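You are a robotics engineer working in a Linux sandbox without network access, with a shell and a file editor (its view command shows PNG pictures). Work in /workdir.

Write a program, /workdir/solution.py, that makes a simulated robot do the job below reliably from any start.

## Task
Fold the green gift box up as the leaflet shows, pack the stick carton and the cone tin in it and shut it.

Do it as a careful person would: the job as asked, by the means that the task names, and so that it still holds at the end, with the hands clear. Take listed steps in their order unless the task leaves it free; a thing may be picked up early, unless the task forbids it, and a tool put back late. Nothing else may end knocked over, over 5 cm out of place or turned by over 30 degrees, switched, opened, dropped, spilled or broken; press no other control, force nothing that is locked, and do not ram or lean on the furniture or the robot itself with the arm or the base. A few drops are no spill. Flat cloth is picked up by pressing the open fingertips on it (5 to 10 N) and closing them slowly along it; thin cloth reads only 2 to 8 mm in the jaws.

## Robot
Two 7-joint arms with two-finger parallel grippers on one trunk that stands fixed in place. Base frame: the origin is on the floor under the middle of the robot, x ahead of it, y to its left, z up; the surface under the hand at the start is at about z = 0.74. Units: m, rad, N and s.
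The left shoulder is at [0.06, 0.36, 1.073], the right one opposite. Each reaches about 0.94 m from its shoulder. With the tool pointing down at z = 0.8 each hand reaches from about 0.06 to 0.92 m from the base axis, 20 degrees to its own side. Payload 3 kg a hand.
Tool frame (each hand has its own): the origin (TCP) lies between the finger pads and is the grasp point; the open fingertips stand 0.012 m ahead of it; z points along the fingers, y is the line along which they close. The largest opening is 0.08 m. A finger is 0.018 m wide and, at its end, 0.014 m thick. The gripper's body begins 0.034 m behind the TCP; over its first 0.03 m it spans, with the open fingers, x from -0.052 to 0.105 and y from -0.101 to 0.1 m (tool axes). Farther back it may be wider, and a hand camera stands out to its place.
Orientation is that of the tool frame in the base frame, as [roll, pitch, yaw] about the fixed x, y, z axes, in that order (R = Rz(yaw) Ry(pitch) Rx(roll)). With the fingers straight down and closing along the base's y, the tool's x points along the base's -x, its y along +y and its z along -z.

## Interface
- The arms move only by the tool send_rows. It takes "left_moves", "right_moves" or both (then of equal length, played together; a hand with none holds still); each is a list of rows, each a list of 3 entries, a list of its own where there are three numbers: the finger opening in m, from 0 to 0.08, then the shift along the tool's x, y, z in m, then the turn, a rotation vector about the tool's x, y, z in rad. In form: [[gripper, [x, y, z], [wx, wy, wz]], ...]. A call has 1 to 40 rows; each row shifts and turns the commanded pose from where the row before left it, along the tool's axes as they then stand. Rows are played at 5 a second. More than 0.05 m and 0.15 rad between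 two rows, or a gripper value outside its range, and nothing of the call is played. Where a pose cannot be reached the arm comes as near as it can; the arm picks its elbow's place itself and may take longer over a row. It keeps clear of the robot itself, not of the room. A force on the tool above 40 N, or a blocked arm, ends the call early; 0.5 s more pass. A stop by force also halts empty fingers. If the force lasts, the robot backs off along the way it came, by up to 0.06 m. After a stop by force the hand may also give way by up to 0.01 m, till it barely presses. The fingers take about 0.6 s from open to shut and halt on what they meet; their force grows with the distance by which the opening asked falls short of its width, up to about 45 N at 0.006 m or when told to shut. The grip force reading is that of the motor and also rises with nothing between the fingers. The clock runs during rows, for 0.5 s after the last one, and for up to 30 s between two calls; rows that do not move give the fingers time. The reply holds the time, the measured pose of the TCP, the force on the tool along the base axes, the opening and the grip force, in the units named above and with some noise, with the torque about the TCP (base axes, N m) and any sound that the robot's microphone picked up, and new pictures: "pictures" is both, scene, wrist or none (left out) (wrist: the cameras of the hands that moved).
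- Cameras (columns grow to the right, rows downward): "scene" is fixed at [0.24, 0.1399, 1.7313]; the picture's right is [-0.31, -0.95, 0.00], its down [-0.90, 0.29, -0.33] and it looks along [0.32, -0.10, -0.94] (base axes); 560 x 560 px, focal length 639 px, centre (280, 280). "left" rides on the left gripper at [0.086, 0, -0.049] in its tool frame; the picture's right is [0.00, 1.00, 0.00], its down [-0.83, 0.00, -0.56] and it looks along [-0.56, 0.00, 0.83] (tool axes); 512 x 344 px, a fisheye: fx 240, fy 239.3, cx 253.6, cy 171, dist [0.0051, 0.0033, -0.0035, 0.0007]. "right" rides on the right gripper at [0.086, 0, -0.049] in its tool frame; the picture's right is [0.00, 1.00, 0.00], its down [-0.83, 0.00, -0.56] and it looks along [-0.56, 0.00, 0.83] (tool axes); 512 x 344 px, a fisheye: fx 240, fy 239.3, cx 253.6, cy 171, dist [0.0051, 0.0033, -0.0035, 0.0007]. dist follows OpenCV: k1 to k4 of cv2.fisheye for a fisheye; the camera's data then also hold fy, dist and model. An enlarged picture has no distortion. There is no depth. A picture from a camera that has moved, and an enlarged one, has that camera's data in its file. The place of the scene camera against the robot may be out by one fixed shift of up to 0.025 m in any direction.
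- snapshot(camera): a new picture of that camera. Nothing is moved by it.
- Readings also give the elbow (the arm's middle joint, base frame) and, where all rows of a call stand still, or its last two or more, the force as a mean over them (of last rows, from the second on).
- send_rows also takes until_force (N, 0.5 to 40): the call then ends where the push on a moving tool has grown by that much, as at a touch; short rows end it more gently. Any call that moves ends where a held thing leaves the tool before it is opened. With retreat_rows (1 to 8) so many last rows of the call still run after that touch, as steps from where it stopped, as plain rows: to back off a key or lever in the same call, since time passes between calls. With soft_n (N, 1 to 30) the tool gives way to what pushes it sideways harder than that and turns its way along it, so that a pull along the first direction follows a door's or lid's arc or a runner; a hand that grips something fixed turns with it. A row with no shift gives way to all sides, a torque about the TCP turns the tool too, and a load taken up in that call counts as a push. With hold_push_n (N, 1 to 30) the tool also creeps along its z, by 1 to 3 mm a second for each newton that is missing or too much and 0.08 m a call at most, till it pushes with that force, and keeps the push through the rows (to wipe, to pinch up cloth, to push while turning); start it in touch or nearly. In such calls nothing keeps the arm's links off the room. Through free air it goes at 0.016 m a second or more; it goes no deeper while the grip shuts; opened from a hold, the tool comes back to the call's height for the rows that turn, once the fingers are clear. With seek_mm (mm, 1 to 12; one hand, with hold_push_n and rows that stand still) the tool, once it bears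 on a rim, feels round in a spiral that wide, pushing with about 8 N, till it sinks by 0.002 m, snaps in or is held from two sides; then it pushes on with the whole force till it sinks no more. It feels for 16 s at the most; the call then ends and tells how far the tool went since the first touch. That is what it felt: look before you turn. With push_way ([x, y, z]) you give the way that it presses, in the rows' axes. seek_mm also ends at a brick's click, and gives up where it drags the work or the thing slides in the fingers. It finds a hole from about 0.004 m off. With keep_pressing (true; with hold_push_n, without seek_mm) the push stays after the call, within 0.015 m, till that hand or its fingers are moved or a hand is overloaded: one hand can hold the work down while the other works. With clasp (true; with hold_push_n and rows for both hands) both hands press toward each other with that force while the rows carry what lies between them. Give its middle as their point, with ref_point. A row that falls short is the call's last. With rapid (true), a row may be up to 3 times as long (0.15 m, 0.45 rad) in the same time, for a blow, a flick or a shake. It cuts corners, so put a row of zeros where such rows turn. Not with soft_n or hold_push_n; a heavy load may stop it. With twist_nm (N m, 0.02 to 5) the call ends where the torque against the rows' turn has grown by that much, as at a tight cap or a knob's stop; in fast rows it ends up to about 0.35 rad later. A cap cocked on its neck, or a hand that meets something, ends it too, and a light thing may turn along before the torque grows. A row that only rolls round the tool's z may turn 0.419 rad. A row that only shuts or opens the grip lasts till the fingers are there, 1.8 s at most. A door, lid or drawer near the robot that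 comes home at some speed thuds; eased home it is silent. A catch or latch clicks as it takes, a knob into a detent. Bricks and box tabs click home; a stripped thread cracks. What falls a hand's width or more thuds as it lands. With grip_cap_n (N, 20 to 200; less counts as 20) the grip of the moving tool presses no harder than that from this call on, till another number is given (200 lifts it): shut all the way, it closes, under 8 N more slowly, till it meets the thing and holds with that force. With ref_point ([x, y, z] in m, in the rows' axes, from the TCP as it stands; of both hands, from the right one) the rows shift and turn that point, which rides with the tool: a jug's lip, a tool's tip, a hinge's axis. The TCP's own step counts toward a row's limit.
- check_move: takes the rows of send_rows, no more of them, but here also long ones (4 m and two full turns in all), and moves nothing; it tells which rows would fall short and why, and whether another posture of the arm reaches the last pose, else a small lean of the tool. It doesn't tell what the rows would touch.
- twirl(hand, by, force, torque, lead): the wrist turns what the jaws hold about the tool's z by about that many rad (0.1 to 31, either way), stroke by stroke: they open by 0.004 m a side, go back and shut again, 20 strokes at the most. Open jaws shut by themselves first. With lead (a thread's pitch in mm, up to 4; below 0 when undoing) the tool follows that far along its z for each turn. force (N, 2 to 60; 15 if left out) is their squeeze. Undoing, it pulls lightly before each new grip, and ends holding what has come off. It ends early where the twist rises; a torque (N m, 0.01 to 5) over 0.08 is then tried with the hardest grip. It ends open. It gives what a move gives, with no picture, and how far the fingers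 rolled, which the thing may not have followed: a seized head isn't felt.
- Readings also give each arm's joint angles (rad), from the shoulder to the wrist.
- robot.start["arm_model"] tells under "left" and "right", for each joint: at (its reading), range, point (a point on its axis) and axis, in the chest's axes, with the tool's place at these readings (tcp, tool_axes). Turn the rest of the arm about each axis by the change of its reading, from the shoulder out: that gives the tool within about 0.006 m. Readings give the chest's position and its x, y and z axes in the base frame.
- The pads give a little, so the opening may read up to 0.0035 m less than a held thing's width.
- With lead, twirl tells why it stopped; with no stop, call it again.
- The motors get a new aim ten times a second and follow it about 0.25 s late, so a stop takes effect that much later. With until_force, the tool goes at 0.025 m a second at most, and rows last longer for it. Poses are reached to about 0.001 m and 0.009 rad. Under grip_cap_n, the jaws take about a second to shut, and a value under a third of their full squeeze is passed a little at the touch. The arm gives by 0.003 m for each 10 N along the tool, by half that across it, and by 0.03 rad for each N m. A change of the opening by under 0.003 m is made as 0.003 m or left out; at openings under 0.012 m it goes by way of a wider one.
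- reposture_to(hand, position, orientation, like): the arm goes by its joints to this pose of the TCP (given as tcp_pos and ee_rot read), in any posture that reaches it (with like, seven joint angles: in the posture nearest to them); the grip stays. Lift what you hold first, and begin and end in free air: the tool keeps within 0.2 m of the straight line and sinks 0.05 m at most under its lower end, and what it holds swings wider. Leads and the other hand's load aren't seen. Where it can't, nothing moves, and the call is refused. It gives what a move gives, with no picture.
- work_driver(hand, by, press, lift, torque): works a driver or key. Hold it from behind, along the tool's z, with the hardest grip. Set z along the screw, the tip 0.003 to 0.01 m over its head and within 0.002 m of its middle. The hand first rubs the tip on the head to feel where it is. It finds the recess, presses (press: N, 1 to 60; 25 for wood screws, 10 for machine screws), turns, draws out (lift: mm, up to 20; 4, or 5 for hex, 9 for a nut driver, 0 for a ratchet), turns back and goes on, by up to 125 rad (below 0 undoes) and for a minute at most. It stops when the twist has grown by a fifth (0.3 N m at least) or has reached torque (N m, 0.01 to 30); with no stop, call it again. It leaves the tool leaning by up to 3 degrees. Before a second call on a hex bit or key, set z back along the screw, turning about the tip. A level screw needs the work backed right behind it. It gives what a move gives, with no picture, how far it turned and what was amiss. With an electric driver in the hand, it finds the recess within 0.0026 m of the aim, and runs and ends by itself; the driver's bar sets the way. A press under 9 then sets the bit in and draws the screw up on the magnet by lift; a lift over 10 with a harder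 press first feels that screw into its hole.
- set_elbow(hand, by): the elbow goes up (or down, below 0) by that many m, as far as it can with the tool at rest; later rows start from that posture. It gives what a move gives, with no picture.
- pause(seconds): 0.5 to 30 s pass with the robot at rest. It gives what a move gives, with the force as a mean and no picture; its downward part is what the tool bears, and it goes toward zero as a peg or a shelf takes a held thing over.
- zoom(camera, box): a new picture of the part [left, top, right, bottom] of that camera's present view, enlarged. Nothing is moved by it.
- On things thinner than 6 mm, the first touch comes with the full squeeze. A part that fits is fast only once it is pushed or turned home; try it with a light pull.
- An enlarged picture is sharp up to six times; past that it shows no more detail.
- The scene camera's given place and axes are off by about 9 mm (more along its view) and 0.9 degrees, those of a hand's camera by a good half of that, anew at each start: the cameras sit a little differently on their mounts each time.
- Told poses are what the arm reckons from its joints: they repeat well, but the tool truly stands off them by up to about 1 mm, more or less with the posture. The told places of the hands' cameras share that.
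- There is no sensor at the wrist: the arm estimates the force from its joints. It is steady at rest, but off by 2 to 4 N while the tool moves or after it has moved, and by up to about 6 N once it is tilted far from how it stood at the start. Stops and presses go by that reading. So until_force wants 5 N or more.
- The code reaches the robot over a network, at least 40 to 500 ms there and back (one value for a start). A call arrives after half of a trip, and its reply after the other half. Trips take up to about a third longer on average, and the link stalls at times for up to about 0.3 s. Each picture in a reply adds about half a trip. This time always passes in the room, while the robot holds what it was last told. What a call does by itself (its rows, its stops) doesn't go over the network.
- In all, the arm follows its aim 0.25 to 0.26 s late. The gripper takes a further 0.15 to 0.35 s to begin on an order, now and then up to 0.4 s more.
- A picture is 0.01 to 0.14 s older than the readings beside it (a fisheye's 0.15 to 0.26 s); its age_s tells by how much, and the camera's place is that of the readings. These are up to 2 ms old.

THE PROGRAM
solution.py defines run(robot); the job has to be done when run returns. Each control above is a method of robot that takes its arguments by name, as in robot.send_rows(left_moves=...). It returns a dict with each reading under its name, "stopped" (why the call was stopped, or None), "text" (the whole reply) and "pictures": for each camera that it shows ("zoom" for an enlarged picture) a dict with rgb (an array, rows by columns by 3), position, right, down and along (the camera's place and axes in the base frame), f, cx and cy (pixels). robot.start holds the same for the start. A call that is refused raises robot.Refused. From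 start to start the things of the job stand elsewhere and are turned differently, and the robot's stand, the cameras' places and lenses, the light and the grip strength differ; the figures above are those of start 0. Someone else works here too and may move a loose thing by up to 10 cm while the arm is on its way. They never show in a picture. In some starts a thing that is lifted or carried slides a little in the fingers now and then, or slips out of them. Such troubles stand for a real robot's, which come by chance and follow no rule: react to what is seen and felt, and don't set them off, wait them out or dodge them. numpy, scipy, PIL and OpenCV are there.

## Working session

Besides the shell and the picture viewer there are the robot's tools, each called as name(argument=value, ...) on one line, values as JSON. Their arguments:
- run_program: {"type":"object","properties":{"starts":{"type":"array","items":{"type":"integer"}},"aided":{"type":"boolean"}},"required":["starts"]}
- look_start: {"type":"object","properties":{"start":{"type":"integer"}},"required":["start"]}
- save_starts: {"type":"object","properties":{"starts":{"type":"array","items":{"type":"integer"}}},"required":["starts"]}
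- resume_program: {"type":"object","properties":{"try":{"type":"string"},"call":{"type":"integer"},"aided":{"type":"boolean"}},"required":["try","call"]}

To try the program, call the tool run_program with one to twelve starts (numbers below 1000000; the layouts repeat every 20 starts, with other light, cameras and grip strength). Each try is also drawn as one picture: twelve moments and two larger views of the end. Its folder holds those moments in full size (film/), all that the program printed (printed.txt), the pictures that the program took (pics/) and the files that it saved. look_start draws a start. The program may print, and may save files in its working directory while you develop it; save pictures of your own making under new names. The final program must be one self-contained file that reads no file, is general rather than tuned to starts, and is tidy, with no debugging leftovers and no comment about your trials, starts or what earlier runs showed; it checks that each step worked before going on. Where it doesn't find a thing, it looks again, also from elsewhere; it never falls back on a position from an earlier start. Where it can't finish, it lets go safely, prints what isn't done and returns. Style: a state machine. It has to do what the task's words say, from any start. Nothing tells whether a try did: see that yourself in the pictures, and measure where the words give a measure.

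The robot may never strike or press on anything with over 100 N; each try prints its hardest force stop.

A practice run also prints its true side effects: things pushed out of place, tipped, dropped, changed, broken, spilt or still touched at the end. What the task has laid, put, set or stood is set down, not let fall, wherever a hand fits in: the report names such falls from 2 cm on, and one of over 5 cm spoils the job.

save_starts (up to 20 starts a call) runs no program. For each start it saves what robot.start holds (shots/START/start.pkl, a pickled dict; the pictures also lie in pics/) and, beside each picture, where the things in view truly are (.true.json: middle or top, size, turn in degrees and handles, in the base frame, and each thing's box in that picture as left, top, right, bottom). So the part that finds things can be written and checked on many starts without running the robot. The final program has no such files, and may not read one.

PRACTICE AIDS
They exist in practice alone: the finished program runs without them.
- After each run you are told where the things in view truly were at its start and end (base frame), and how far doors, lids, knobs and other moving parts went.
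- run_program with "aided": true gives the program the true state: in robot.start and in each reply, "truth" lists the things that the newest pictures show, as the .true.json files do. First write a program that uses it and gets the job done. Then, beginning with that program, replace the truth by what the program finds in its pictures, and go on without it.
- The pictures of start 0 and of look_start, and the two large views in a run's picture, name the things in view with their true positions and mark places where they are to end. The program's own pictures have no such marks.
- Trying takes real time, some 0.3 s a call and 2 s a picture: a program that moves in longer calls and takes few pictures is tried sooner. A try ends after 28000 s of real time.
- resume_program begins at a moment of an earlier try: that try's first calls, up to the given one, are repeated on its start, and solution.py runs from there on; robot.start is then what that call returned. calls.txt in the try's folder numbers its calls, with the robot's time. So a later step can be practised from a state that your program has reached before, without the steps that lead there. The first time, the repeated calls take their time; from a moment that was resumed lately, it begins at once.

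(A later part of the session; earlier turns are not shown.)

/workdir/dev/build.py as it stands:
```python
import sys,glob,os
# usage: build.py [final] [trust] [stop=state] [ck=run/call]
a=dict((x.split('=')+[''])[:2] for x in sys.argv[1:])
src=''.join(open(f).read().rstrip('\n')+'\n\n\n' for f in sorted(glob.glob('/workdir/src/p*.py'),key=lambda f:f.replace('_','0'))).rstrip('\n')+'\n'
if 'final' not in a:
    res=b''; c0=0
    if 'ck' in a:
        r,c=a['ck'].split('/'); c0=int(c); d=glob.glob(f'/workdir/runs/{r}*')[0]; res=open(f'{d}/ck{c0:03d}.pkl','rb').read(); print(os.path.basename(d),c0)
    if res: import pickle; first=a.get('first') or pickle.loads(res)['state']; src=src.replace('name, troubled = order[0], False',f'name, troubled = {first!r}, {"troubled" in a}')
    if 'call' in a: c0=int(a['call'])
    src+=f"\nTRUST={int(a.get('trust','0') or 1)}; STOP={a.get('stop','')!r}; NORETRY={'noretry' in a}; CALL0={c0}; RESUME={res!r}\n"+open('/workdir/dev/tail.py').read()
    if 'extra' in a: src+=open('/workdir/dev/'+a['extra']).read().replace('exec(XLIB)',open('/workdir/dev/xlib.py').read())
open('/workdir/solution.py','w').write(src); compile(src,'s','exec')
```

resume_program(try="runs/116_start127", call=163, aided=true)

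```text
start 127: the program ran to its end; ended at 392 s after 23 calls; force stops 0; side effects: gift mailer flap is still touched; picture: runs/124_start127/film.png
truly, at the start (base frame, m): green gift box middle [0.546, -0.105, 0.741], turned -77.0 degrees; stick carton middle [0.551, 0.315, 0.749], turned 63.0 degrees; green gift box inside top [0.55, -0.104, 0.743], turned -77.0 degrees; cone tin middle [0.495, -0.349, 0.749], turned 19.0 degrees; green gift box right inner wall middle [0.591, -0.306, 0.741], turned to 0.0 degrees (shut 90.0, open 0.0); green gift box right wall top middle [0.583, -0.274, 0.741], turned to 0.0 degrees (shut 90.0, open 0.0); green gift box right front ear middle [0.49, -0.251, 0.741], turned to -0.0 degrees (shut 90.0, open 0.0); green gift box right outer wall middle [0.576, -0.241, 0.741], turned to 0.0 degrees (shut 90.0, open 0.0); green gift box left inner wall middle [0.501, 0.096, 0.741], turned to 0.0 degrees (shut 90.0, open 0.0); green gift box left wall top middle [0.508, 0.064, 0.741], turned to 0.0 degrees (shut 90.0, open 0.0); green gift box left back ear middle [0.601, 0.04, 0.741], turned to 0.0 degrees (shut 90.0, open 0.0); green gift box left outer wall middle [0.516, 0.03, 0.741], turned to -0.0 degrees (shut 90.0, open 0.0); green gift box right back ear middle [0.658, -0.213, 0.741], turned to 0.0 degrees (shut 90.0, open 0.0); green gift box left lid wing middle [0.689, 0.049, 0.741], turned to 0.0 degrees (shut 90.0, open 0.0); green gift box front wall middle [0.461, -0.124, 0.741], turned to 0.0 degrees (shut 90.0, open 0.0); green gift box left front ear middle [0.434, 0.003, 0.741], turned to -0.0 degrees (shut 90.0, open 0.0)
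truly, at the end (base frame, m): green gift box middle [0.481, 0.061, 0.742], turned -89.0 degrees; stick carton middle [0.628, 0.351, 0.749], turned 90.0 degrees; green gift box inside top [0.485, 0.062, 0.743], turned -89.0 degrees; cone tin middle [0.481, -0.382, 0.749], turned 19.0 degrees; green gift box tuck flap middle [0.537, 0.062, 0.939], turned to -0.5 degrees (shut 90.0, open 0.0); green gift box right lid wing middle [0.539, -0.057, 0.858], turned to 0.1 degrees (shut 90.0, open 0.0); green gift box right wall top middle [0.482, -0.044, 0.803], turned to 89.2 degrees (shut 90.0, open 0.0); green gift box lid middle [0.538, 0.062, 0.857], turned to 1.0 degrees (shut 90.0, open 0.0); green gift box right inner wall middle [0.482, -0.04, 0.773], turned to 90.1 degrees (shut 90.0, open 0.0); green gift box right outer wall middle [0.482, -0.047, 0.772], turned to 89.5 degrees (shut 90.0, open 0.0); green gift box right front ear middle [0.451, -0.044, 0.771], turned to 89.5 degrees (shut 90.0, open 0.0); green gift box left lid wing middle [0.537, 0.181, 0.858], turned to 0.0 degrees (shut 90.0, open 0.0); green gift box right back ear middle [0.514, -0.043, 0.771], turned to 89.5 degrees (shut 90.0, open 0.0); green gift box front wall middle [0.424, 0.061, 0.772], turned to 89.3 degrees (shut 90.0, open 0.0); green gift box back wall middle [0.538, 0.062, 0.772], turned to 89.5 degrees (shut 90.0, open 0.0); green gift box left wall top middle [0.48, 0.167, 0.803], turned to 89.8 degrees (shut 90.0, open 0.0)
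truly, parts that move: green gift box right inner wall turns from 90 (shut) to 0 (open) degrees: 0 at the start, 0 to 107.8 on the way, 90.1 at the end; green gift box right wall top turns from 90 (shut) to 0 (open) degrees: 0 at the start, 0 to 99.2 on the way, 89.2 at the end; green gift box right front ear turns from 90 (shut) to 0 (open) degrees: -0 at the start, -0 to 89.8 on the way, 89.5 at the end; green gift box right outer wall turns from 90 (shut) to 0 (open) degrees: 0 at the start, 0 to 90.3 on the way, 89.5 at the end; green gift box left inner wall turns from 90 (shut) to 0 (open) degrees: 0 at the start, 0 to 89.5 on the way, 89.5 at the end; green gift box left wall top turns from 90 (shut) to 0 (open) degrees: 0 at the start, 0 to 89.9 on the way, 89.8 at the end; green gift box left back ear turns from 90 (shut) to 0 (open) degrees: 0 at the start, 0 to 89.5 on the way, 89.5 at the end; green gift box left outer wall turns from 90 (shut) to 0 (open) degrees: -0 at the start, -0 to 89.5 on the way, 89.5 at the end
1 [0. 2. 7.] {'right outer wall': 0.4, 'right wall top': 0.8, 'right inner wall': 0.5, 'right back ear': 69.1, 'right front ear': 82.9, 'back wall': 88.8, 'lid': 0.2, 'left inner wall': 89.5}
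16 [-2.  2.  6.] {'right outer wall': 12.8, 'right wall top': 12.3, 'right inner wall': 11.4, 'right back ear': 69.3, 'right front ear': 82.9, 'back wall': 88.2, 'front wall': 88.1, 'lid': -0.1}
raise 4 [-1.  2.  5.] {'right outer wall': 27.1, 'right wall top': 16.2, 'right inner wall': 12.7, 'right back ear': 71.9, 'right front ear': 82.9, 'back wall': 84.0, 'front wall': 88.1, 'lid': 3.6}
raise 7 [-1.  1.  4.] {'right outer wall': 50.9, 'right wall top': 11.6, 'right inner wall': 5.7, 'right back ear': 83.4, 'right front ear': 85.1, 'back wall': 86.0, 'front wall': 88.1, 'lid': -0.2}
raise 15 [0. 1. 2.] {'right outer wall': 84.3, 'right wall top': 9.1, 'right inner wall': 3.7, 'right back ear': 89.0, 'right front ear': 88.9, 'back wall': 88.9, 'front wall': 88.1, 'lid': 1.1}
11 [0. 1. 1.] {'right outer wall': 90.1, 'right wall top': 99.2, 'right inner wall': 43.1, 'right back ear': 89.7, 'right front ear': 89.7, 'back wall': 88.9, 'front wall': 88.1, 'lid': 0.8, 'left inner wall': 89.5}
True
```

```bash
cd /workdir; awk -F'[# ]' '$2>=188 && $2<=201' runs/117_start127/moves.txt | cut -c1-150; grep -A3 "== carton" runs/11[157]_start*/log.txt | grep "look" | awk '{print $1,$(7),$(8),$(9),$(10),$(11)}' | sed 's/runs.//; s/.log.txt-//' | cut -c1-60; ls runs/117_start127/film
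```

```text
#188 422s overlook:1047 l [461. 312. 222.] e[ 0.4 -0.1 -0.7] F[-1. -1. -1.] w79.7 j[ 0.4 -0.3 -0.3  2.7  0.2  0.7 -1.2] r [ 473. -193.  222.] e[-0.4 -
#191 424s pick:1207 l [623. 336.  86.] e[-0.2  0.5 -0.9] F[-0. -1.  0.] w79.7 j[ 0.3  0.5 -0.3  2.2  0.3  0.5 -1.8] r [ 473. -193.  222.] e[-0.8  0.5 
#193 425s pick:1220 l [624. 334.  37.] e[ 0.2  0.1 -0.9] F[-2. -2. -1.] w79.7 j[ 0.3  0.6 -0.2  2.1  0.3  0.5 -1.8] r [ 473. -193.  222.] e[-0.7  0.2 
#194 427s pick:1221 l [624. 334.  21.] e[ 0.1  0.3 -1.1] F[ 1. -1. -0.] w79.7 j[ 0.3  0.6 -0.2  2.1  0.3  0.4 -1.8] r [ 473. -193.  222.] e[-0.6  0.4 
#195 431s pick:1222 l [624. 334.  21.] e[ 0.2  0.2 -0.9] F[ 1. -1. -0.] w35.0 j[ 0.3  0.6 -0.2  2.1  0.3  0.4 -1.8] r [ 473. -193.  222.] e[-0.6  0.3 
#196 436s pack_carton:1674 l [472. 100.  76.] e[ 0.  -0.1 -0.1] F[-2. -4.  3.] w35.0 j[ 0.3  0.4  0.4  2.4 -1.4  0.9  0.5] r [ 473. -193.  222.] e[-0.
#197 438s put:1232 l [472. 100.  76.] e[-0.2 -0.2 -0.2] F[-1. -4.  3.] w43.9 j[ 0.3  0.4  0.4  2.4 -1.5  0.9  0.5] r [ 473. -193.  222.] e[-0.4  0.3 -
#198 439s put:1233 l [452. 100. 186.] e[ 0.6  0.4 -0.9] F[ 0. -2. -1.] w43.9 j[ 0.3  0.1  0.5  2.5 -1.2  0.9  0.3] r [ 473. -193.  222.] e[-0.3  0.3 -
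#199 441s overlook:1047 l [461. 312. 222.] e[-0.5 -0.2 -0.4] F[-1. -2. -3.] w80.0 j[ 0.3 -0.3 -0.3  2.7  0.2  0.7 -1.2] r [ 473. -193.  222.] e[-0.4  
111_start40 at [481.9 60.1 -88.6] cpu
111_start41 at [477.9 59.9 -89.5] cpu
111_start43 at [477.9 60.3 -87.3] cpu
111_start45 at [473.3 59.3 -86.7] cpu
111_start46 at [481. 59.1 -88.8] cpu
111_start47 at [477.5 61.4 -89.9] cpu
111_start48 at [479.2 60.8 -90.6] cpu
111_start53 at [480.4 59.1 -90. ]
111_start55 at [478.2 60.3 -89.1] cpu
111_start56 at [483.3 59.5 -88.7] cpu
111_start57 at [473.6 59.1 -89.2] cpu
115_start100 at [478.5 61.2 -89. ]
115_start102 at [480.2 58.5 -89. ]
115_start103 at [476.2 59.5 -88.7] cpu
115_start104 at [475.4 61. -89.4] cpu
115_start106 at [477.9 59.9 -88.9] cpu
115_start109 at [479.8 58.7 -85. ]
115_start110 at [481.3 59.2 -89.5] cpu
115_start111 at [481. 58.5 -89.4] cpu
115_start112 at [478.5 59.5 -87.6] cpu
115_start114 at [476.2 60.4 -88.4] cpu
115_start117 at [473.7 60.3 -89.1] cpu
117_start127 at [479.9 28.9 -82.4] cpu
117_start128 at [478.3 59.5 -89. ]
117_start129 at [478.5 60.8 -90.7] cpu
00_0s.png
01_34s.png
02_61s.png
03_94s.png
04_123s.png
05_171s.png
06_221s.png
07_276s.png
08_343s.png
09_457s.png
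10_569s.png
11_673s.png
```

```bash
cd /workdir; export OMP_NUM_THREADS=1; python3 dev/build.py final && cp solution.py tmp/final_b.py && awk 'length>120' solution.py | wc -l; python3 dev/build.py && python3 -m py_compile solution.py && echo ok
```

```text
0
ok
```

run_program(starts=[207,200,201,204,205,210,211,212,213,214])

```text
start 207: the program ran to its end; ended at 676 s after 304 calls; force stops 0; side effects: stick carton was let fall 4 cm into its place; picture: runs/125_start207/film.png
truly, at the start (base frame, m): green gift box middle [0.546, -0.105, 0.741], turned -77.0 degrees; stick carton middle [0.551, 0.315, 0.749], turned 63.0 degrees; green gift box inside top [0.55, -0.104, 0.743], turned -77.0 degrees; cone tin middle [0.495, -0.349, 0.749], turned 19.0 degrees; green gift box right front ear middle [0.49, -0.251, 0.741], turned to -0.0 degrees (shut 90.0, open 0.0); green gift box right outer wall middle [0.576, -0.241, 0.741], turned to 0.0 degrees (shut 90.0, open 0.0); green gift box right wall top middle [0.583, -0.274, 0.741], turned to 0.0 degrees (shut 90.0, open 0.0); green gift box front wall middle [0.461, -0.124, 0.741], turned to 0.0 degrees (shut 90.0, open 0.0); green gift box right inner wall middle [0.591, -0.306, 0.741], turned to 0.0 degrees (shut 90.0, open 0.0); green gift box right back ear middle [0.658, -0.213, 0.741], turned to 0.0 degrees (shut 90.0, open 0.0); green gift box left inner wall middle [0.501, 0.096, 0.741], turned to 0.0 degrees (shut 90.0, open 0.0); green gift box left back ear middle [0.601, 0.04, 0.741], turned to 0.0 degrees (shut 90.0, open 0.0); green gift box left wall top middle [0.508, 0.064, 0.741], turned to 0.0 degrees (shut 90.0, open 0.0); green gift box back wall middle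 [0.631, -0.086, 0.741], turned to -0.0 degrees (shut 90.0, open 0.0); green gift box left lid wing middle [0.689, 0.049, 0.741], turned to 0.0 degrees (shut 90.0, open 0.0); green gift box left front ear middle [0.434, 0.003, 0.741], turned to -0.0 degrees (shut 90.0, open 0.0)
truly, at the end (base frame, m): green gift box right wall top middle [0.491, -0.048, 0.803], turned to 89.1 degrees (shut 90.0, open 0.0); green gift box left wall top middle [0.48, 0.162, 0.803], turned to 87.8 degrees (shut 90.0, open 0.0); green gift box right outer wall middle [0.491, -0.052, 0.772], turned to 89.5 degrees (shut 90.0, open 0.0); green gift box left outer wall middle [0.48, 0.165, 0.772], turned to 89.5 degrees (shut 90.0, open 0.0); green gift box right inner wall middle [0.49, -0.044, 0.773], turned to 90.2 degrees (shut 90.0, open 0.0); green gift box left inner wall middle [0.48, 0.158, 0.773], turned to 91.5 degrees (shut 90.0, open 0.0); green gift box lid middle [0.486, 0.057, 0.8], turned to 91.1 degrees (shut 90.0, open 0.0); green gift box front wall middle [0.428, 0.054, 0.772], turned to 89.1 degrees (shut 90.0, open 0.0); green gift box tuck flap middle [0.431, 0.054, 0.771], turned to 88.4 degrees (shut 90.0, open 0.0); green gift box back wall middle [0.541, 0.06, 0.772], turned to 91.2 degrees (shut 90.0, open 0.0)
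truly, parts that move: green gift box right front ear turns from 90 (shut) to 0 (open) degrees: -0 at the start, -55.3 to 90 on the way, 89.5 at the end; green gift box right outer wall turns from 90 (shut) to 0 (open) degrees: 0 at the start, 0 to 90.4 on the way, 89.5 at the end; green gift box right wall top turns from 90 (shut) to 0 (open) degrees: 0 at the start, 0 to 99.1 on the way, 89.1 at the end; green gift box front wall turns from 90 (shut) to 0 (open) degrees: 0 at the start, -0.7 to 153.9 on the way, 89.1 at the end; green gift box right inner wall turns from 90 (shut) to 0 (open) degrees: 0 at the start, 0 to 109.1 on the way, 90.2 at the end; green gift box right back ear turns from 90 (shut) to 0 (open) degrees: 0 at the start, -20 to 90 on the way, 89.5 at the end; green gift box left inner wall turns from 90 (shut) to 0 (open) degrees: 0 at the start, 0 to 109.9 on the way, 91.5 at the end; green gift box left back ear turns from 90 (shut) to 0 (open) degrees: 0 at the start, -20 to 90 on the way, 89.5 at the end

start 200: the program ran to its end; ended at 635 s after 279 calls; force stops 3, the hardest at 40 N; side effects: stick carton was let fall 3 cm into its place; picture: runs/125_start200/film.png
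truly, at the start (base frame, m): green gift box middle [0.414, -0.053, 0.741], turned -83.0 degrees; stick carton middle [0.612, 0.272, 0.749], turned -105.0 degrees; green gift box inside top [0.418, -0.052, 0.743], turned -83.0 degrees; cone tin middle [0.666, -0.22, 0.749], turned -170.0 degrees; green gift box right back ear middle [0.516, -0.17, 0.741], turned to 0.0 degrees (shut 90.0, open 0.0); green gift box right inner wall middle [0.441, -0.257, 0.741], turned to 0.0 degrees (shut 90.0, open 0.0); green gift box right wall top middle [0.437, -0.224, 0.741], turned to 0.0 degrees (shut 90.0, open 0.0); green gift box right lid wing middle [0.602, -0.149, 0.741], turned to 0.0 degrees (shut 90.0, open 0.0); green gift box right outer wall middle [0.432, -0.191, 0.741], turned to 0.0 degrees (shut 90.0, open 0.0); green gift box left inner wall middle [0.388, 0.152, 0.741], turned to 0.0 degrees (shut 90.0, open 0.0); green gift box left back ear middle [0.482, 0.087, 0.741], turned to 0.0 degrees (shut 90.0, open 0.0); green gift box left wall top middle [0.392, 0.119, 0.741], turned to 0.0 degrees (shut 90.0, open 0.0); green gift box left outer wall middle [0.396, 0.085, 0.741], turned to -0.0 degrees (shut 90.0, open 0.0); green gift box left lid wing middle [0.57, 0.088, 0.741], turned to 0.0 degrees (shut 90.0, open 0.0); green gift box right front ear middle [0.346, -0.193, 0.741], turned to -0.0 degrees (shut 90.0, open 0.0); green gift box back wall middle [0.501, -0.041, 0.741], turned to -0.0 degrees (shut 90.0, open 0.0)
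truly, at the end (base frame, m): green gift box right wall top middle [0.481, -0.049, 0.803], turned to 88.1 degrees (shut 90.0, open 0.0); green gift box left wall top middle [0.48, 0.161, 0.803], turned to 87.2 degrees (shut 90.0, open 0.0); green gift box right outer wall middle [0.481, -0.053, 0.772], turned to 89.5 degrees (shut 90.0, open 0.0); green gift box left outer wall middle [0.48, 0.164, 0.772], turned to 89.6 degrees (shut 90.0, open 0.0); green gift box right inner wall middle [0.481, -0.046, 0.773], turned to 91.2 degrees (shut 90.0, open 0.0); green gift box left inner wall middle [0.48, 0.157, 0.773], turned to 92.1 degrees (shut 90.0, open 0.0); green gift box lid middle [0.481, 0.056, 0.8], turned to 91.2 degrees (shut 90.0, open 0.0); green gift box front wall middle [0.424, 0.055, 0.772], turned to 89.2 degrees (shut 90.0, open 0.0); leaflet middle [0.877, -0.085, 0.873], turned -89.0 degrees
truly, parts that move: green gift box right back ear turns from 90 (shut) to 0 (open) degrees: 0 at the start, -19.8 to 90 on the way, 89.5 at the end; green gift box right inner wall turns from 90 (shut) to 0 (open) degrees: 0 at the start, 0 to 109.2 on the way, 91.2 at the end; green gift box right wall top turns from 90 (shut) to 0 (open) degrees: 0 at the start, 0 to 99 on the way, 88.1 at the end; green gift box right lid wing turns from 90 (shut) to 0 (open) degrees: 0 at the start, -0.1 to 164.4 on the way, 96.2 at the end; green gift box right outer wall turns from 90 (shut) to 0 (open) degrees: 0 at the start, 0 to 90.4 on the way, 89.5 at the end; green gift box left inner wall turns from 90 (shut) to 0 (open) degrees: 0 at the start, 0 to 109.5 on the way, 92.1 at the end; green gift box left back ear turns from 90 (shut) to 0 (open) degrees: 0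 at the start, -19.8 to 90 on the way, 89.5 at the end; green gift box left wall top turns from 90 (shut) to 0 (open) degrees: 0 at the start, -0.5 to 98.7 on the way, 87.2 at the end

start 201: the program ran to its end; ended at 759 s after 310 calls; force stops 1, the hardest at 40 N; side effects: stick carton was let fall 4 cm into its place; picture: runs/125_start201/film.png
truly, at the start (base frame, m): green gift box middle [0.554, -0.129, 0.741], turned 35.0 degrees; stick carton middle [0.483, 0.324, 0.749], turned 51.0 degrees; green gift box inside top [0.552, -0.126, 0.743], turned 35.0 degrees; cone tin middle [0.446, -0.395, 0.749], turned 155.0 degrees; green gift box left front ear middle [0.496, -0.273, 0.741], turned to -0.0 degrees (shut 90.0, open 0.0); green gift box right lid wing middle [0.554, 0.081, 0.741], turned to 0.0 degrees (shut 90.0, open 0.0); green gift box front wall middle [0.604, -0.2, 0.741], turned to 0.0 degrees (shut 90.0, open 0.0); green gift box left outer wall middle [0.44, -0.208, 0.741], turned to -0.0 degrees (shut 90.0, open 0.0); green gift box right back ear middle [0.612, 0.015, 0.741], turned to 0.0 degrees (shut 90.0, open 0.0); green gift box left wall top middle [0.412, -0.228, 0.741], turned to 0.0 degrees (shut 90.0, open 0.0); green gift box tuck flap middle [0.409, 0.08, 0.741], turned to -0.0 degrees (shut 90.0, open 0.0); green gift box left inner wall middle [0.385, -0.247, 0.741], turned to 0.0 degrees (shut 90.0, open 0.0); green gift box lid middle [0.456, 0.013, 0.741], turned to -0.0 degrees (shut 90.0, open 0.0); green gift box back wall middle [0.504, -0.057, 0.741], turned to -0.0 degrees (shut 90.0, open 0.0); green gift box right wall top middle [0.696, -0.031, 0.741], turned to 0.0 degrees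 (shut 90.0, open 0.0); green gift box right front ear middle [0.71, -0.125, 0.741], turned to -0.0 degrees (shut 90.0, open 0.0)
truly, at the end (base frame, m): green gift box right wall top middle [0.479, -0.048, 0.803], turned to 89.3 degrees (shut 90.0, open 0.0); green gift box left wall top middle [0.474, 0.162, 0.803], turned to 86.6 degrees (shut 90.0, open 0.0); green gift box right outer wall middle [0.479, -0.052, 0.772], turned to 89.5 degrees (shut 90.0, open 0.0); green gift box left outer wall middle [0.474, 0.165, 0.772], turned to 89.6 degrees (shut 90.0, open 0.0); green gift box right inner wall middle [0.479, -0.044, 0.773], turned to 90.0 degrees (shut 90.0, open 0.0); green gift box left inner wall middle [0.474, 0.158, 0.773], turned to 92.7 degrees (shut 90.0, open 0.0); green gift box lid middle [0.477, 0.057, 0.8], turned to 91.2 degrees (shut 90.0, open 0.0); green gift box front wall middle [0.42, 0.056, 0.772], turned to 89.2 degrees (shut 90.0, open 0.0)
truly, parts that move: green gift box left front ear turns from 90 (shut) to 0 (open) degrees: -0 at the start, -53 to 90.4 on the way, 89.5 at the end; green gift box right lid wing turns from 90 (shut) to 0 (open) degrees: 0 at the start, 0 to 164.6 on the way, 96.8 at the end; green gift box front wall turns from 90 (shut) to 0 (open) degrees: 0 at the start, -1.6 to 153.2 on the way, 89.2 at the end; green gift box left outer wall turns from 90 (shut) to 0 (open) degrees: -0 at the start, -0 to 90.4 on the way, 89.6 at the end; green gift box right back ear turns from 90 (shut) to 0 (open) degrees: 0 at the start, -20 to 90 on the way, 89.5 at the end; green gift box left wall top turns from 90 (shut) to 0 (open) degrees: 0 at the start, -0.6 to 99 on the way, 86.6 at the end; green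 gift box tuck flap turns from 90 (shut) to 0 (open) degrees: -0 at the start, -0.7 to 115.9 on the way, 88.4 at the end; green gift box left inner wall turns from 90 (shut) to 0 (open) degrees: 0 at the start, 0 to 111.5 on the way, 92.7 at the end

start 204: the program ran to its end; ended at 580 s after 248 calls; force stops 0; side effects: stick carton was let fall 2 cm into its place; picture: runs/125_start204/film.png
truly, at the start (base frame, m): green gift box middle [0.448, -0.044, 0.741], turned -95.0 degrees; stick carton middle [0.468, 0.299, 0.749], turned -74.0 degrees; green gift box inside top [0.452, -0.044, 0.743], turned -95.0 degrees; cone tin middle [0.533, -0.411, 0.749], turned -62.0 degrees; green gift box left back ear middle [0.545, 0.078, 0.741], turned to 0.0 degrees (shut 90.0, open 0.0); green gift box left lid wing middle [0.631, 0.061, 0.741], turned to 0.0 degrees (shut 90.0, open 0.0); green gift box right inner wall middle [0.431, -0.249, 0.741], turned to 0.0 degrees (shut 90.0, open 0.0); green gift box left wall top middle [0.463, 0.128, 0.741], turned to 0.0 degrees (shut 90.0, open 0.0); green gift box left inner wall middle [0.465, 0.161, 0.741], turned to 0.0 degrees (shut 90.0, open 0.0); green gift box left outer wall middle [0.46, 0.094, 0.741], turned to 0.0 degrees (shut 90.0, open 0.0); green gift box right wall top middle [0.434, -0.216, 0.741], turned to 0.0 degrees (shut 90.0, open 0.0); green gift box right outer wall middle [0.437, -0.183, 0.741], turned to -0.0 degrees (shut 90.0, open 0.0); green gift box right back ear middle [0.523, -0.181, 0.742], turned to -0.0 degrees (shut 90.0, open 0.0); green gift box lid middle [0.62, -0.058, 0.742], turned to -0.0 degrees (shut 90.0, open 0.0); green gift box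 back wall middle [0.535, -0.051, 0.741], turned to 0.0 degrees (shut 90.0, open 0.0); green gift box right front ear middle [0.352, -0.166, 0.742], turned to -0.0 degrees (shut 90.0, open 0.0)
truly, at the end (base frame, m): green gift box right wall top middle [0.484, -0.05, 0.803], turned to 88.1 degrees (shut 90.0, open 0.0); green gift box left wall top middle [0.477, 0.161, 0.803], turned to 89.5 degrees (shut 90.0, open 0.0); green gift box right outer wall middle [0.484, -0.053, 0.772], turned to 89.5 degrees (shut 90.0, open 0.0); green gift box left outer wall middle [0.477, 0.164, 0.772], turned to 89.5 degrees (shut 90.0, open 0.0); green gift box right inner wall middle [0.484, -0.046, 0.773], turned to 91.3 degrees (shut 90.0, open 0.0); green gift box left lid wing middle [0.478, 0.151, 0.778], turned to 93.5 degrees (shut 90.0, open 0.0); green gift box left inner wall middle [0.477, 0.157, 0.773], turned to 89.9 degrees (shut 90.0, open 0.0); green gift box lid middle [0.481, 0.056, 0.8], turned to 90.9 degrees (shut 90.0, open 0.0); green gift box tuck flap middle [0.427, 0.054, 0.771], turned to 88.7 degrees (shut 90.0, open 0.0); green gift box front wall middle [0.424, 0.054, 0.772], turned to 89.2 degrees (shut 90.0, open 0.0); green gift box back wall middle [0.536, 0.057, 0.772], turned to 91.2 degrees (shut 90.0, open 0.0); leaflet middle [0.83, -0.076, 0.873], turned -89.0 degrees; folded orange t-shirt middle [0.469, 0.722, 0.791], turned -90.0 degrees
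truly, parts that move: green gift box left back ear turns from 90 (shut) to 0 (open) degrees: 0 at the start, -19.9 to 90 on the way, 89.5 at the end; green gift box left lid wing turns from 90 (shut) to 0 (open) degrees: 0 at the start, 0 to 159.8 on the way, 93.5 at the end; green gift box right inner wall turns from 90 (shut) to 0 (open) degrees: 0 at the start, 0 to 109.7 on the way, 91.3 at the end; green gift box left wall top turns from 90 (shut) to 0 (open) degrees: 0 at the start, -0.6 to 99.2 on the way, 89.5 at the end; green gift box left inner wall turns from 90 (shut) to 0 (open) degrees: 0 at the start, 0 to 109.6 on the way, 89.9 at the end; green gift box left outer wall turns from 90 (shut) to 0 (open) degrees: 0 at the start, 0 to 90.4 on the way, 89.5 at the end; green gift box right wall top turns from 90 (shut) to 0 (open) degrees: 0 at the start, 0 to 99.2 on the way, 88.1 at the end; green gift box right outer wall turns from 90 (shut) to 0 (open) degrees: -0 at the start, -0 to 90.4 on the way, 89.5 at the end

start 205: the program ran to its end; ended at 637 s after 274 calls; force stops 0; side effects: stick carton was let fall 3 cm into its place; picture: runs/125_start205/film.png
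truly, at the start (base frame, m): green gift box middle [0.585, 0.051, 0.741], turned -142.0 degrees; stick carton middle [0.651, 0.311, 0.749], turned 130.0 degrees; green gift box inside top [0.588, 0.047, 0.743], turned -142.0 degrees; cone tin middle [0.581, -0.338, 0.749], turned -66.0 degrees; green gift box left front ear middle [0.636, 0.198, 0.741], turned to -0.0 degrees (shut 90.0, open 0.0); green gift box right lid wing middle [0.596, -0.16, 0.741], turned to 0.0 degrees (shut 90.0, open 0.0); green gift box right back ear middle [0.534, -0.096, 0.741], turned to 0.0 degrees (shut 90.0, open 0.0); green gift box left inner wall middle [0.749, 0.176, 0.741], turned to 0.0 degrees (shut 90.0, open 0.0); green gift box left wall top middle [0.722, 0.156, 0.741], turned to 0.0 degrees (shut 90.0, open 0.0); green gift box left outer wall middle [0.696, 0.135, 0.741], turned to -0.0 degrees (shut 90.0, open 0.0); green gift box right inner wall middle [0.422, -0.075, 0.741], turned to 0.0 degrees (shut 90.0, open 0.0); green gift box right wall top middle [0.448, -0.055, 0.741], turned to 0.0 degrees (shut 90.0, open 0.0); green gift box right outer wall middle [0.475, -0.034, 0.741], turned to -0.0 degrees (shut 90.0, open 0.0); green gift box front wall middle [0.532, 0.119, 0.741], turned to 0.0 degrees (shut 90.0, open 0.0); green gift box lid middle [0.69, -0.086, 0.741], turned to -0.0 degrees (shut 90.0, open 0.0); green gift box tuck flap middle [0.74, -0.151, 0.741], turned to -0.0 degrees (shut 90.0, open 0.0)
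truly, at the end (base frame, m): green gift box right wall top middle [0.483, -0.047, 0.803], turned to 89.4 degrees (shut 90.0, open 0.0); green gift box left wall top middle [0.48, 0.163, 0.803], turned to 89.6 degrees (shut 90.0, open 0.0); green gift box right outer wall middle [0.483, -0.051, 0.772], turned to 89.5 degrees (shut 90.0, open 0.0); green gift box left outer wall middle [0.48, 0.167, 0.772], turned to 89.5 degrees (shut 90.0, open 0.0); green gift box right inner wall middle [0.483, -0.043, 0.773], turned to 89.9 degrees (shut 90.0, open 0.0); green gift box right lid wing middle [0.483, -0.037, 0.778], turned to 95.8 degrees (shut 90.0, open 0.0); green gift box left inner wall middle [0.48, 0.159, 0.773], turned to 89.8 degrees (shut 90.0, open 0.0); green gift box lid middle [0.482, 0.058, 0.8], turned to 91.2 degrees (shut 90.0, open 0.0); green gift box front wall middle [0.425, 0.057, 0.772], turned to 89.2 degrees (shut 90.0, open 0.0); green gift box back wall middle [0.537, 0.059, 0.772], turned to 91.2 degrees (shut 90.0, open 0.0)
truly, parts that move: green gift box left front ear turns from 90 (shut) to 0 (open) degrees: -0 at the start, -58.4 to 90 on the way, 89.5 at the end; green gift box right lid wing turns from 90 (shut) to 0 (open) degrees: 0 at the start, 0 to 163.2 on the way, 95.8 at the end; green gift box right back ear turns from 90 (shut) to 0 (open) degrees: 0 at the start, -18.4 to 90 on the way, 89.5 at the end; green gift box left inner wall turns from 90 (shut) to 0 (open) degrees: 0 at the start, 0 to 106.9 on the way, 89.8 at the end; green gift box left wall top turns from 90 (shut) to 0 (open) degrees: 0 at the start, -0.5 to 98.9 on the way, 89.6 at the end; green gift box left outer wall turns from 90 (shut) to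 0 (open) degrees: -0 at the start, -0 to 90.4 on the way, 89.5 at the end; green gift box right inner wall turns from 90 (shut) to 0 (open) degrees: 0 at the start, 0 to 106.6 on the way, 89.9 at the end; green gift box right wall top turns from 90 (shut) to 0 (open) degrees: 0 at the start, 0 to 99.1 on the way, 89.4 at the end

start 210: the program ran to its end; ended at 574 s after 252 calls; force stops 0; side effects: stick carton was let fall 2 cm into its place; picture: runs/125_start210/film.png
truly, at the start (base frame, m): green gift box middle [0.526, -0.097, 0.741], turned -135.0 degrees; stick carton middle [0.601, 0.264, 0.749], turned -117.0 degrees; green gift box inside top [0.529, -0.1, 0.743], turned -135.0 degrees; cone tin middle [0.615, -0.505, 0.749], turned -34.0 degrees; green gift box right lid wing middle [0.565, -0.304, 0.742], turned to 0.0 degrees (shut 90.0, open 0.0); green gift box right back ear middle [0.495, -0.249, 0.742], turned to -0.0 degrees (shut 90.0, open 0.0); green gift box front wall middle [0.465, -0.036, 0.741], turned to 0.0 degrees (shut 90.0, open 0.0); green gift box left front ear middle [0.557, 0.056, 0.741], turned to -0.0 degrees (shut 90.0, open 0.0); green gift box lid middle [0.649, -0.218, 0.742], turned to -0.0 degrees (shut 90.0, open 0.0); green gift box tuck flap middle [0.707, -0.276, 0.741], turned to 0.0 degrees (shut 90.0, open 0.0); green gift box right front ear middle [0.374, -0.129, 0.741], turned to -0.0 degrees (shut 90.0, open 0.0); green gift box back wall middle [0.588, -0.158, 0.742], turned to 0.0 degrees (shut 90.0, open 0.0); green gift box right wall top middle [0.404, -0.219, 0.741], turned to -0.0 degrees (shut 90.0, open 0.0); green gift box right outer wall middle [0.428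, -0.195, 0.741], turned to -0.0 degrees (shut 90.0, open 0.0); green gift box right inner wall middle [0.381, -0.243, 0.741], turned to -0.0 degrees (shut 90.0, open 0.0); green gift box left outer wall middle [0.624, 0.002, 0.741], turned to -0.0 degrees (shut 90.0, open 0.0)
truly, at the end (base frame, m): green gift box right wall top middle [0.476, -0.046, 0.803], turned to 88.4 degrees (shut 90.0, open 0.0); green gift box left wall top middle [0.478, 0.164, 0.803], turned to 88.0 degrees (shut 90.0, open 0.0); green gift box right outer wall middle [0.476, -0.05, 0.772], turned to 89.5 degrees (shut 90.0, open 0.0); green gift box left outer wall middle [0.478, 0.168, 0.772], turned to 89.6 degrees (shut 90.0, open 0.0); green gift box right inner wall middle [0.476, -0.042, 0.773], turned to 91.0 degrees (shut 90.0, open 0.0); green gift box left inner wall middle [0.478, 0.16, 0.773], turned to 91.3 degrees (shut 90.0, open 0.0); green gift box left lid wing middle [0.478, 0.154, 0.778], turned to 94.7 degrees (shut 90.0, open 0.0); green gift box lid middle [0.477, 0.059, 0.8], turned to 91.1 degrees (shut 90.0, open 0.0); green gift box front wall middle [0.42, 0.06, 0.772], turned to 89.3 degrees (shut 90.0, open 0.0); green gift box back wall middle [0.533, 0.058, 0.772], turned to 91.1 degrees (shut 90.0, open 0.0); folded orange t-shirt middle [0.519, 0.672, 0.791], turned -90.0 degrees; folded orange t-shirt middle [0.526, 0.672, 0.771], turned -89.0 degrees; folded orange t-shirt middle [0.513, 0.678, 0.75], turned -91.0 degrees; leaflet middle [0.875, -0.147, 0.873], turned -88.0 degrees
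truly, parts that move: green gift box right lid wing turns from 90 (shut) to 0 (open) degrees: 0 at the start, 0 to 162.1 on the way, 95.4 at the end; green gift box right back ear turns from 90 (shut) to 0 (open) degrees: -0 at the start, -19.3 to 90 on the way, 89.5 at the end; green gift box front wall turns from 90 (shut) to 0 (open) degrees: 0 at the start, -0.4 to 153.9 on the way, 89.3 at the end; green gift box left front ear turns from 90 (shut) to 0 (open) degrees: -0 at the start, -55.5 to 90 on the way, 89.5 at the end; green gift box lid turns from 90 (shut) to 0 (open) degrees: -0 at the start, -0.9 to 91.1 on the way, 91.1 at the end; green gift box tuck flap turns from 90 (shut) to 0 (open) degrees: 0 at the start, -1.4 to 116.9 on the way, 88.5 at the end; green gift box right front ear turns from 90 (shut) to 0 (open) degrees: -0 at the start, -55.5 to 90 on the way, 89.5 at the end; green gift box back wall turns from 90 (shut) to 0 (open) degrees: 0 at the start, 0 to 144.5 on the way, 91.1 at the end

start 211: the program ran to its end; ended at 751 s after 297 calls; force stops 0; side effects: stick carton was let fall 3 cm into its place; picture: runs/125_start211/film.png
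truly, at the start (base frame, m): green gift box middle [0.476, 0.071, 0.741], turned -64.0 degrees; stick carton middle [0.465, 0.429, 0.749], turned 138.0 degrees; green gift box inside top [0.48, 0.073, 0.743], turned -64.0 degrees; cone tin middle [0.542, -0.269, 0.749], turned -58.0 degrees; green gift box left back ear middle [0.497, 0.225, 0.741], turned to 0.0 degrees (shut 90.0, open 0.0); green gift box left lid wing middle [0.58, 0.254, 0.741], turned to 0.0 degrees (shut 90.0, open 0.0); green gift box right inner wall middle [0.566, -0.115, 0.741], turned to 0.0 degrees (shut 90.0, open 0.0); green gift box right wall top middle [0.552, -0.085, 0.741], turned to 0.0 degrees (shut 90.0, open 0.0); green gift box left wall top middle [0.401, 0.227, 0.741], turned to 0.0 degrees (shut 90.0, open 0.0); green gift box left inner wall middle [0.387, 0.257, 0.741], turned to 0.0 degrees (shut 90.0, open 0.0); green gift box left outer wall middle [0.416, 0.196, 0.741], turned to -0.0 degrees (shut 90.0, open 0.0); green gift box right outer wall middle [0.537, -0.054, 0.741], turned to 0.0 degrees (shut 90.0, open 0.0); green gift box right back ear middle [0.61, -0.009, 0.741], turned to 0.0 degrees (shut 90.0, open 0.0); green gift box right front ear middle [0.456, -0.083, 0.741], turned to -0.0 degrees (shut 90.0, open 0.0); green gift box back wall middle [0.555, 0.109, 0.741], turned to -0.0 degrees (shut 90.0, open 0.0); green gift box lid middle [0.632, 0.146, 0.741], turned to -0.0 degrees (shut 90.0, open 0.0)
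truly, at the end (base frame, m): green gift box right wall top middle [0.489, -0.047, 0.803], turned to 89.0 degrees (shut 90.0, open 0.0); green gift box left wall top middle [0.479, 0.163, 0.803], turned to 87.5 degrees (shut 90.0, open 0.0); green gift box right outer wall middle [0.49, -0.05, 0.772], turned to 89.5 degrees (shut 90.0, open 0.0); green gift box left outer wall middle [0.479, 0.167, 0.772], turned to 89.6 degrees (shut 90.0, open 0.0); green gift box right inner wall middle [0.489, -0.043, 0.773], turned to 90.3 degrees (shut 90.0, open 0.0); green gift box left inner wall middle [0.48, 0.159, 0.773], turned to 91.8 degrees (shut 90.0, open 0.0); green gift box lid middle [0.485, 0.058, 0.8], turned to 91.1 degrees (shut 90.0, open 0.0); green gift box front wall middle [0.428, 0.055, 0.772], turned to 89.2 degrees (shut 90.0, open 0.0)
truly, parts that move: green gift box left back ear turns from 90 (shut) to 0 (open) degrees: 0 at the start, -20.5 to 90 on the way, 89.5 at the end; green gift box left lid wing turns from 90 (shut) to 0 (open) degrees: 0 at the start, 0 to 162.9 on the way, 95.8 at the end; green gift box right inner wall turns from 90 (shut) to 0 (open) degrees: 0 at the start, 0 to 108.9 on the way, 90.3 at the end; green gift box right wall top turns from 90 (shut) to 0 (open) degrees: 0 at the start, 0 to 99.2 on the way, 89 at the end; green gift box left wall top turns from 90 (shut) to 0 (open) degrees: 0 at the start, -0.6 to 98.9 on the way, 87.5 at the end; green gift box left inner wall turns from 90 (shut) to 0 (open) degrees: 0 at the start, 0 to 110.6 on the way, 91.8 at the end; green gift box left outer wall turns from 90 (shut) to 0 (open) degrees: -0 at the start, -0 to 90.4 on the way, 89.6 at the end; green gift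 box right outer wall turns from 90 (shut) to 0 (open) degrees: 0 at the start, 0 to 90.4 on the way, 89.5 at the end

start 212: the program ran to its end; ended at 644 s after 271 calls; force stops 0; side effects: stick carton was let fall 3 cm into its place; picture: runs/125_start212/film.png
truly, at the start (base frame, m): green gift box middle [0.53, 0.049, 0.741], turned -117.0 degrees; stick carton middle [0.635, 0.422, 0.749], turned 115.0 degrees; green gift box inside top [0.534, 0.047, 0.743], turned -117.0 degrees; cone tin middle [0.503, -0.269, 0.749], turned 147.0 degrees; green gift box right lid wing middle [0.629, -0.137, 0.741], turned to 0.0 degrees (shut 90.0, open 0.0); green gift box left inner wall middle [0.625, 0.232, 0.741], turned to 0.0 degrees (shut 90.0, open 0.0); green gift box left wall top middle [0.61, 0.202, 0.741], turned to 0.0 degrees (shut 90.0, open 0.0); green gift box right back ear middle [0.547, -0.106, 0.741], turned to 0.0 degrees (shut 90.0, open 0.0); green gift box left front ear middle [0.514, 0.204, 0.741], turned to -0.0 degrees (shut 90.0, open 0.0); green gift box left outer wall middle [0.594, 0.172, 0.741], turned to -0.0 degrees (shut 90.0, open 0.0); green gift box lid middle [0.684, -0.03, 0.741], turned to -0.0 degrees (shut 90.0, open 0.0); green gift box tuck flap middle [0.756, -0.068, 0.741], turned to -0.0 degrees (shut 90.0, open 0.0); green gift box left back ear middle [0.666, 0.125, 0.741], turned to 0.0 degrees (shut 90.0, open 0.0); green gift box right wall top middle [0.451, -0.105, 0.741], turned to 0.0 degrees (shut 90.0, open 0.0); green gift box back wall middle [0.608, 0.009, 0.741], turned to -0.0 degrees (shut 90.0, open 0.0); green gift box right outer wall middle [0.467, -0.075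, 0.741], turned to -0.0 degrees (shut 90.0, open 0.0)
truly, at the end (base frame, m): green gift box right wall top middle [0.485, -0.048, 0.803], turned to 89.2 degrees (shut 90.0, open 0.0); green gift box left wall top middle [0.474, 0.162, 0.803], turned to 88.5 degrees (shut 90.0, open 0.0); green gift box right outer wall middle [0.486, -0.051, 0.772], turned to 89.5 degrees (shut 90.0, open 0.0); green gift box right lid wing middle [0.485, -0.037, 0.778], turned to 96.2 degrees (shut 90.0, open 0.0); green gift box right inner wall middle [0.485, -0.044, 0.773], turned to 90.1 degrees (shut 90.0, open 0.0); green gift box left outer wall middle [0.473, 0.165, 0.772], turned to 89.5 degrees (shut 90.0, open 0.0); green gift box left inner wall middle [0.474, 0.158, 0.773], turned to 90.8 degrees (shut 90.0, open 0.0); green gift box lid middle [0.48, 0.057, 0.801], turned to 90.8 degrees (shut 90.0, open 0.0); green gift box front wall middle [0.423, 0.054, 0.772], turned to 89.3 degrees (shut 90.0, open 0.0)
truly, parts that move: green gift box right lid wing turns from 90 (shut) to 0 (open) degrees: 0 at the start, 0 to 165 on the way, 96.2 at the end; green gift box left inner wall turns from 90 (shut) to 0 (open) degrees: 0 at the start, 0 to 108 on the way, 90.8 at the end; green gift box left wall top turns from 90 (shut) to 0 (open) degrees: 0 at the start, -0.5 to 98.9 on the way, 88.5 at the end; green gift box right back ear turns from 90 (shut) to 0 (open) degrees: 0 at the start, -19.6 to 89.8 on the way, 89.5 at the end; green gift box left front ear turns from 90 (shut) to 0 (open) degrees: -0 at the start, -58 to 90 on the way, 89.5 at the end; green gift box left outer wall turns from 90 (shut) to 0 (open) degrees: -0 at the start, -0 to 90.4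 on the way, 89.5 at the end; green gift box lid turns from 90 (shut) to 0 (open) degrees: -0 at the start, -0.8 to 90.8 on the way, 90.8 at the end; green gift box tuck flap turns from 90 (shut) to 0 (open) degrees: -0 at the start, -0.1 to 118.6 on the way, 88.8 at the end

start 213: the program ran to its end; ended at 213 s after 116 calls; force stops 0; side effects: none; picture: runs/125_start213/film.png
truly, at the start (base frame, m): green gift box middle [0.492, -0.102, 0.741], turned 146.0 degrees; stick carton middle [0.449, 0.283, 0.749], turned -154.0 degrees; green gift box inside top [0.49, -0.105, 0.743], turned 146.0 degrees; cone tin middle [0.638, -0.348, 0.749], turned -173.0 degrees; green gift box lid middle [0.395, -0.244, 0.741], turned to -0.0 degrees (shut 90.0, open 0.0); green gift box left lid wing middle [0.493, -0.312, 0.741], turned to 0.0 degrees (shut 90.0, open 0.0); green gift box back wall middle [0.443, -0.174, 0.741], turned to -0.0 degrees (shut 90.0, open 0.0); green gift box tuck flap middle [0.348, -0.312, 0.741], turned to -0.0 degrees (shut 90.0, open 0.0); green gift box left back ear middle [0.551, -0.246, 0.741], turned to 0.0 degrees (shut 90.0, open 0.0); green gift box right lid wing middle [0.296, -0.177, 0.741], turned to -0.0 degrees (shut 90.0, open 0.0); green gift box left outer wall middle [0.607, -0.181, 0.741], turned to -0.0 degrees (shut 90.0, open 0.0); green gift box right back ear middle [0.337, -0.099, 0.741], turned to -0.0 degrees (shut 90.0, open 0.0); green gift box left wall top middle [0.635, -0.2, 0.741], turned to 0.0 degrees (shut 90.0, open 0.0); green gift box right front ear middle [0.433, 0.042, 0.741], turned to -0.0 degrees (shut 90.0, open 0.0); green gift box left inner wall middle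 [0.662, -0.219, 0.741], turned to 0.0 degrees (shut 90.0, open 0.0); green gift box front wall middle [0.541, -0.03, 0.741], turned to 0.0 degrees (shut 90.0, open 0.0)
truly, at the end (base frame, m): green gift box middle [0.419, -0.029, 0.742], turned -93.0 degrees; stick carton middle [0.449, 0.466, 0.749], turned -180.0 degrees; green gift box inside top [0.423, -0.029, 0.743], turned -93.0 degrees; cone tin middle [0.638, -0.348, 0.749], turned -173.0 degrees; green gift box right inner wall middle [0.407, -0.235, 0.742], turned to -0.0 degrees (shut 90.0, open 0.0); green gift box left inner wall middle [0.432, 0.177, 0.742], turned to 0.0 degrees (shut 90.0, open 0.0); green gift box right wall top middle [0.409, -0.201, 0.742], turned to 0.0 degrees (shut 90.0, open 0.0); green gift box left wall top middle [0.43, 0.144, 0.742], turned to 0.0 degrees (shut 90.0, open 0.0); green gift box right outer wall middle [0.411, -0.168, 0.742], turned to 0.0 degrees (shut 90.0, open 0.0); green gift box left outer wall middle [0.428, 0.11, 0.742], turned to 0.0 degrees (shut 90.0, open 0.0); green gift box right front ear middle [0.326, -0.153, 0.742], turned to 0.0 degrees (shut 90.0, open 0.0); green gift box left front ear middle [0.341, 0.106, 0.742], turned to 0.0 degrees (shut 90.0, open 0.0); green gift box right back ear middle [0.497, -0.164, 0.742], turned to 0.1 degrees (shut 90.0, open 0.0); green gift box left back ear middle [0.513, 0.096, 0.742], turned to 0.0 degrees (shut 90.0, open 0.0); green gift box right lid wing middle [0.585, -0.158, 0.742], turned to 0.0 degrees (shut 90.0, open 0.0); green gift box left lid wing middle [0.599, 0.08, 0.742], turned to -0.0 degrees (shut 90.0, open 0.0)
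truly, parts that move: green gift box lid turns from 90 (shut) to 0 (open) degrees: -0 at the start, -0 to -0 on the way, 0 at the end; green gift box left lid wing turns from 90 (shut) to 0 (open) degrees: 0 at the start, 0 to 0.2 on the way, -0 at the end; green gift box back wall turns from 90 (shut) to 0 (open) degrees: -0 at the start, -0 to -0 on the way, -0 at the end; green gift box tuck flap turns from 90 (shut) to 0 (open) degrees: -0 at the start, -0 to -0 on the way, -0 at the end; green gift box left back ear turns from 90 (shut) to 0 (open) degrees: 0 at the start, 0 to 0 on the way, 0 at the end; green gift box right lid wing turns from 90 (shut) to 0 (open) degrees: -0 at the start, -0 to 0.2 on the way, 0 at the end; green gift box left outer wall turns from 90 (shut) to 0 (open) degrees: -0 at the start, -0 to -0 on the way, 0 at the end; green gift box right back ear turns from 90 (shut) to 0 (open) degrees: -0 at the start, -0 to 0.1 on the way, 0.1 at the end

start 214: the program ran to its end; ended at 601 s after 249 calls; force stops 0; side effects: stick carton was let fall 3 cm into its place; picture: runs/125_start214/film.png
truly, at the start (base frame, m): green gift box middle [0.441, -0.044, 0.741], turned -78.0 degrees; stick carton middle [0.5, 0.287, 0.749], turned 75.0 degrees; green gift box inside top [0.445, -0.044, 0.743], turned -78.0 degrees; cone tin middle [0.465, -0.462, 0.749], turned -121.0 degrees; green gift box right inner wall middle [0.485, -0.246, 0.741], turned to 0.0 degrees (shut 90.0, open 0.0); green gift box left lid wing middle [0.584, 0.109, 0.741], turned to 0.0 degrees (shut 90.0, open 0.0); green gift box right wall top middle [0.478, -0.213, 0.741], turned to 0.0 degrees (shut 90.0, open 0.0); green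 gift box left back ear middle [0.496, 0.101, 0.741], turned to 0.0 degrees (shut 90.0, open 0.0); green gift box right outer wall middle [0.471, -0.18, 0.741], turned to 0.0 degrees (shut 90.0, open 0.0); green gift box right back ear middle [0.552, -0.153, 0.741], turned to 0.0 degrees (shut 90.0, open 0.0); green gift box left inner wall middle [0.396, 0.157, 0.741], turned to 0.0 degrees (shut 90.0, open 0.0); green gift box left wall top middle [0.403, 0.124, 0.741], turned to 0.0 degrees (shut 90.0, open 0.0); green gift box left outer wall middle [0.411, 0.091, 0.741], turned to -0.0 degrees (shut 90.0, open 0.0); green gift box lid middle [0.609, -0.007, 0.741], turned to -0.0 degrees (shut 90.0, open 0.0); green gift box right front ear middle [0.385, -0.19, 0.741], turned to -0.0 degrees (shut 90.0, open 0.0); green gift box tuck flap middle [0.689, 0.01, 0.741], turned to -0.0 degrees (shut 90.0, open 0.0)
truly, at the end (base frame, m): green gift box right wall top middle [0.482, -0.046, 0.803], turned to 89.6 degrees (shut 90.0, open 0.0); green gift box left wall top middle [0.478, 0.165, 0.803], turned to 86.6 degrees (shut 90.0, open 0.0); green gift box right outer wall middle [0.482, -0.049, 0.772], turned to 89.5 degrees (shut 90.0, open 0.0); green gift box left outer wall middle [0.478, 0.168, 0.772], turned to 89.6 degrees (shut 90.0, open 0.0); green gift box right lid wing middle [0.482, -0.035, 0.778], turned to 95.3 degrees (shut 90.0, open 0.0); green gift box right inner wall middle [0.482, -0.042, 0.773], turned to 89.8 degrees (shut 90.0, open 0.0); green gift box left inner wall middle [0.478, 0.161, 0.773], turned to 92.7 degrees (shut 90.0, open 0.0); green gift box left lid wing middle [0.479, 0.154, 0.778], turned to 94.9 degrees (shut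 90.0, open 0.0); green gift box lid middle [0.48, 0.059, 0.8], turned to 91.0 degrees (shut 90.0, open 0.0); green gift box front wall middle [0.423, 0.058, 0.772], turned to 89.2 degrees (shut 90.0, open 0.0); leaflet middle [0.862, -0.061, 0.873], turned -88.0 degrees; folded orange t-shirt middle [0.519, 0.722, 0.791], turned -90.0 degrees
truly, parts that move: green gift box right inner wall turns from 90 (shut) to 0 (open) degrees: 0 at the start, 0 to 110.1 on the way, 89.8 at the end; green gift box left lid wing turns from 90 (shut) to 0 (open) degrees: 0 at the start, 0 to 161.1 on the way, 94.9 at the end; green gift box right wall top turns from 90 (shut) to 0 (open) degrees: 0 at the start, 0 to 99.1 on the way, 89.6 at the end; green gift box left back ear turns from 90 (shut) to 0 (open) degrees: 0 at the start, -18.8 to 90 on the way, 89.5 at the end; green gift box right outer wall turns from 90 (shut) to 0 (open) degrees: 0 at the start, 0 to 90.3 on the way, 89.5 at the end; green gift box right back ear turns from 90 (shut) to 0 (open) degrees: 0 at the start, -18.8 to 89.8 on the way, 89.5 at the end; green gift box left inner wall turns from 90 (shut) to 0 (open) degrees: 0 at the start, 0 to 109.2 on the way, 92.7 at the end; green gift box left wall top turns from 90 (shut) to 0 (open) degrees: 0 at the start, -0.6 to 99 on the way, 86.6 at the end
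```

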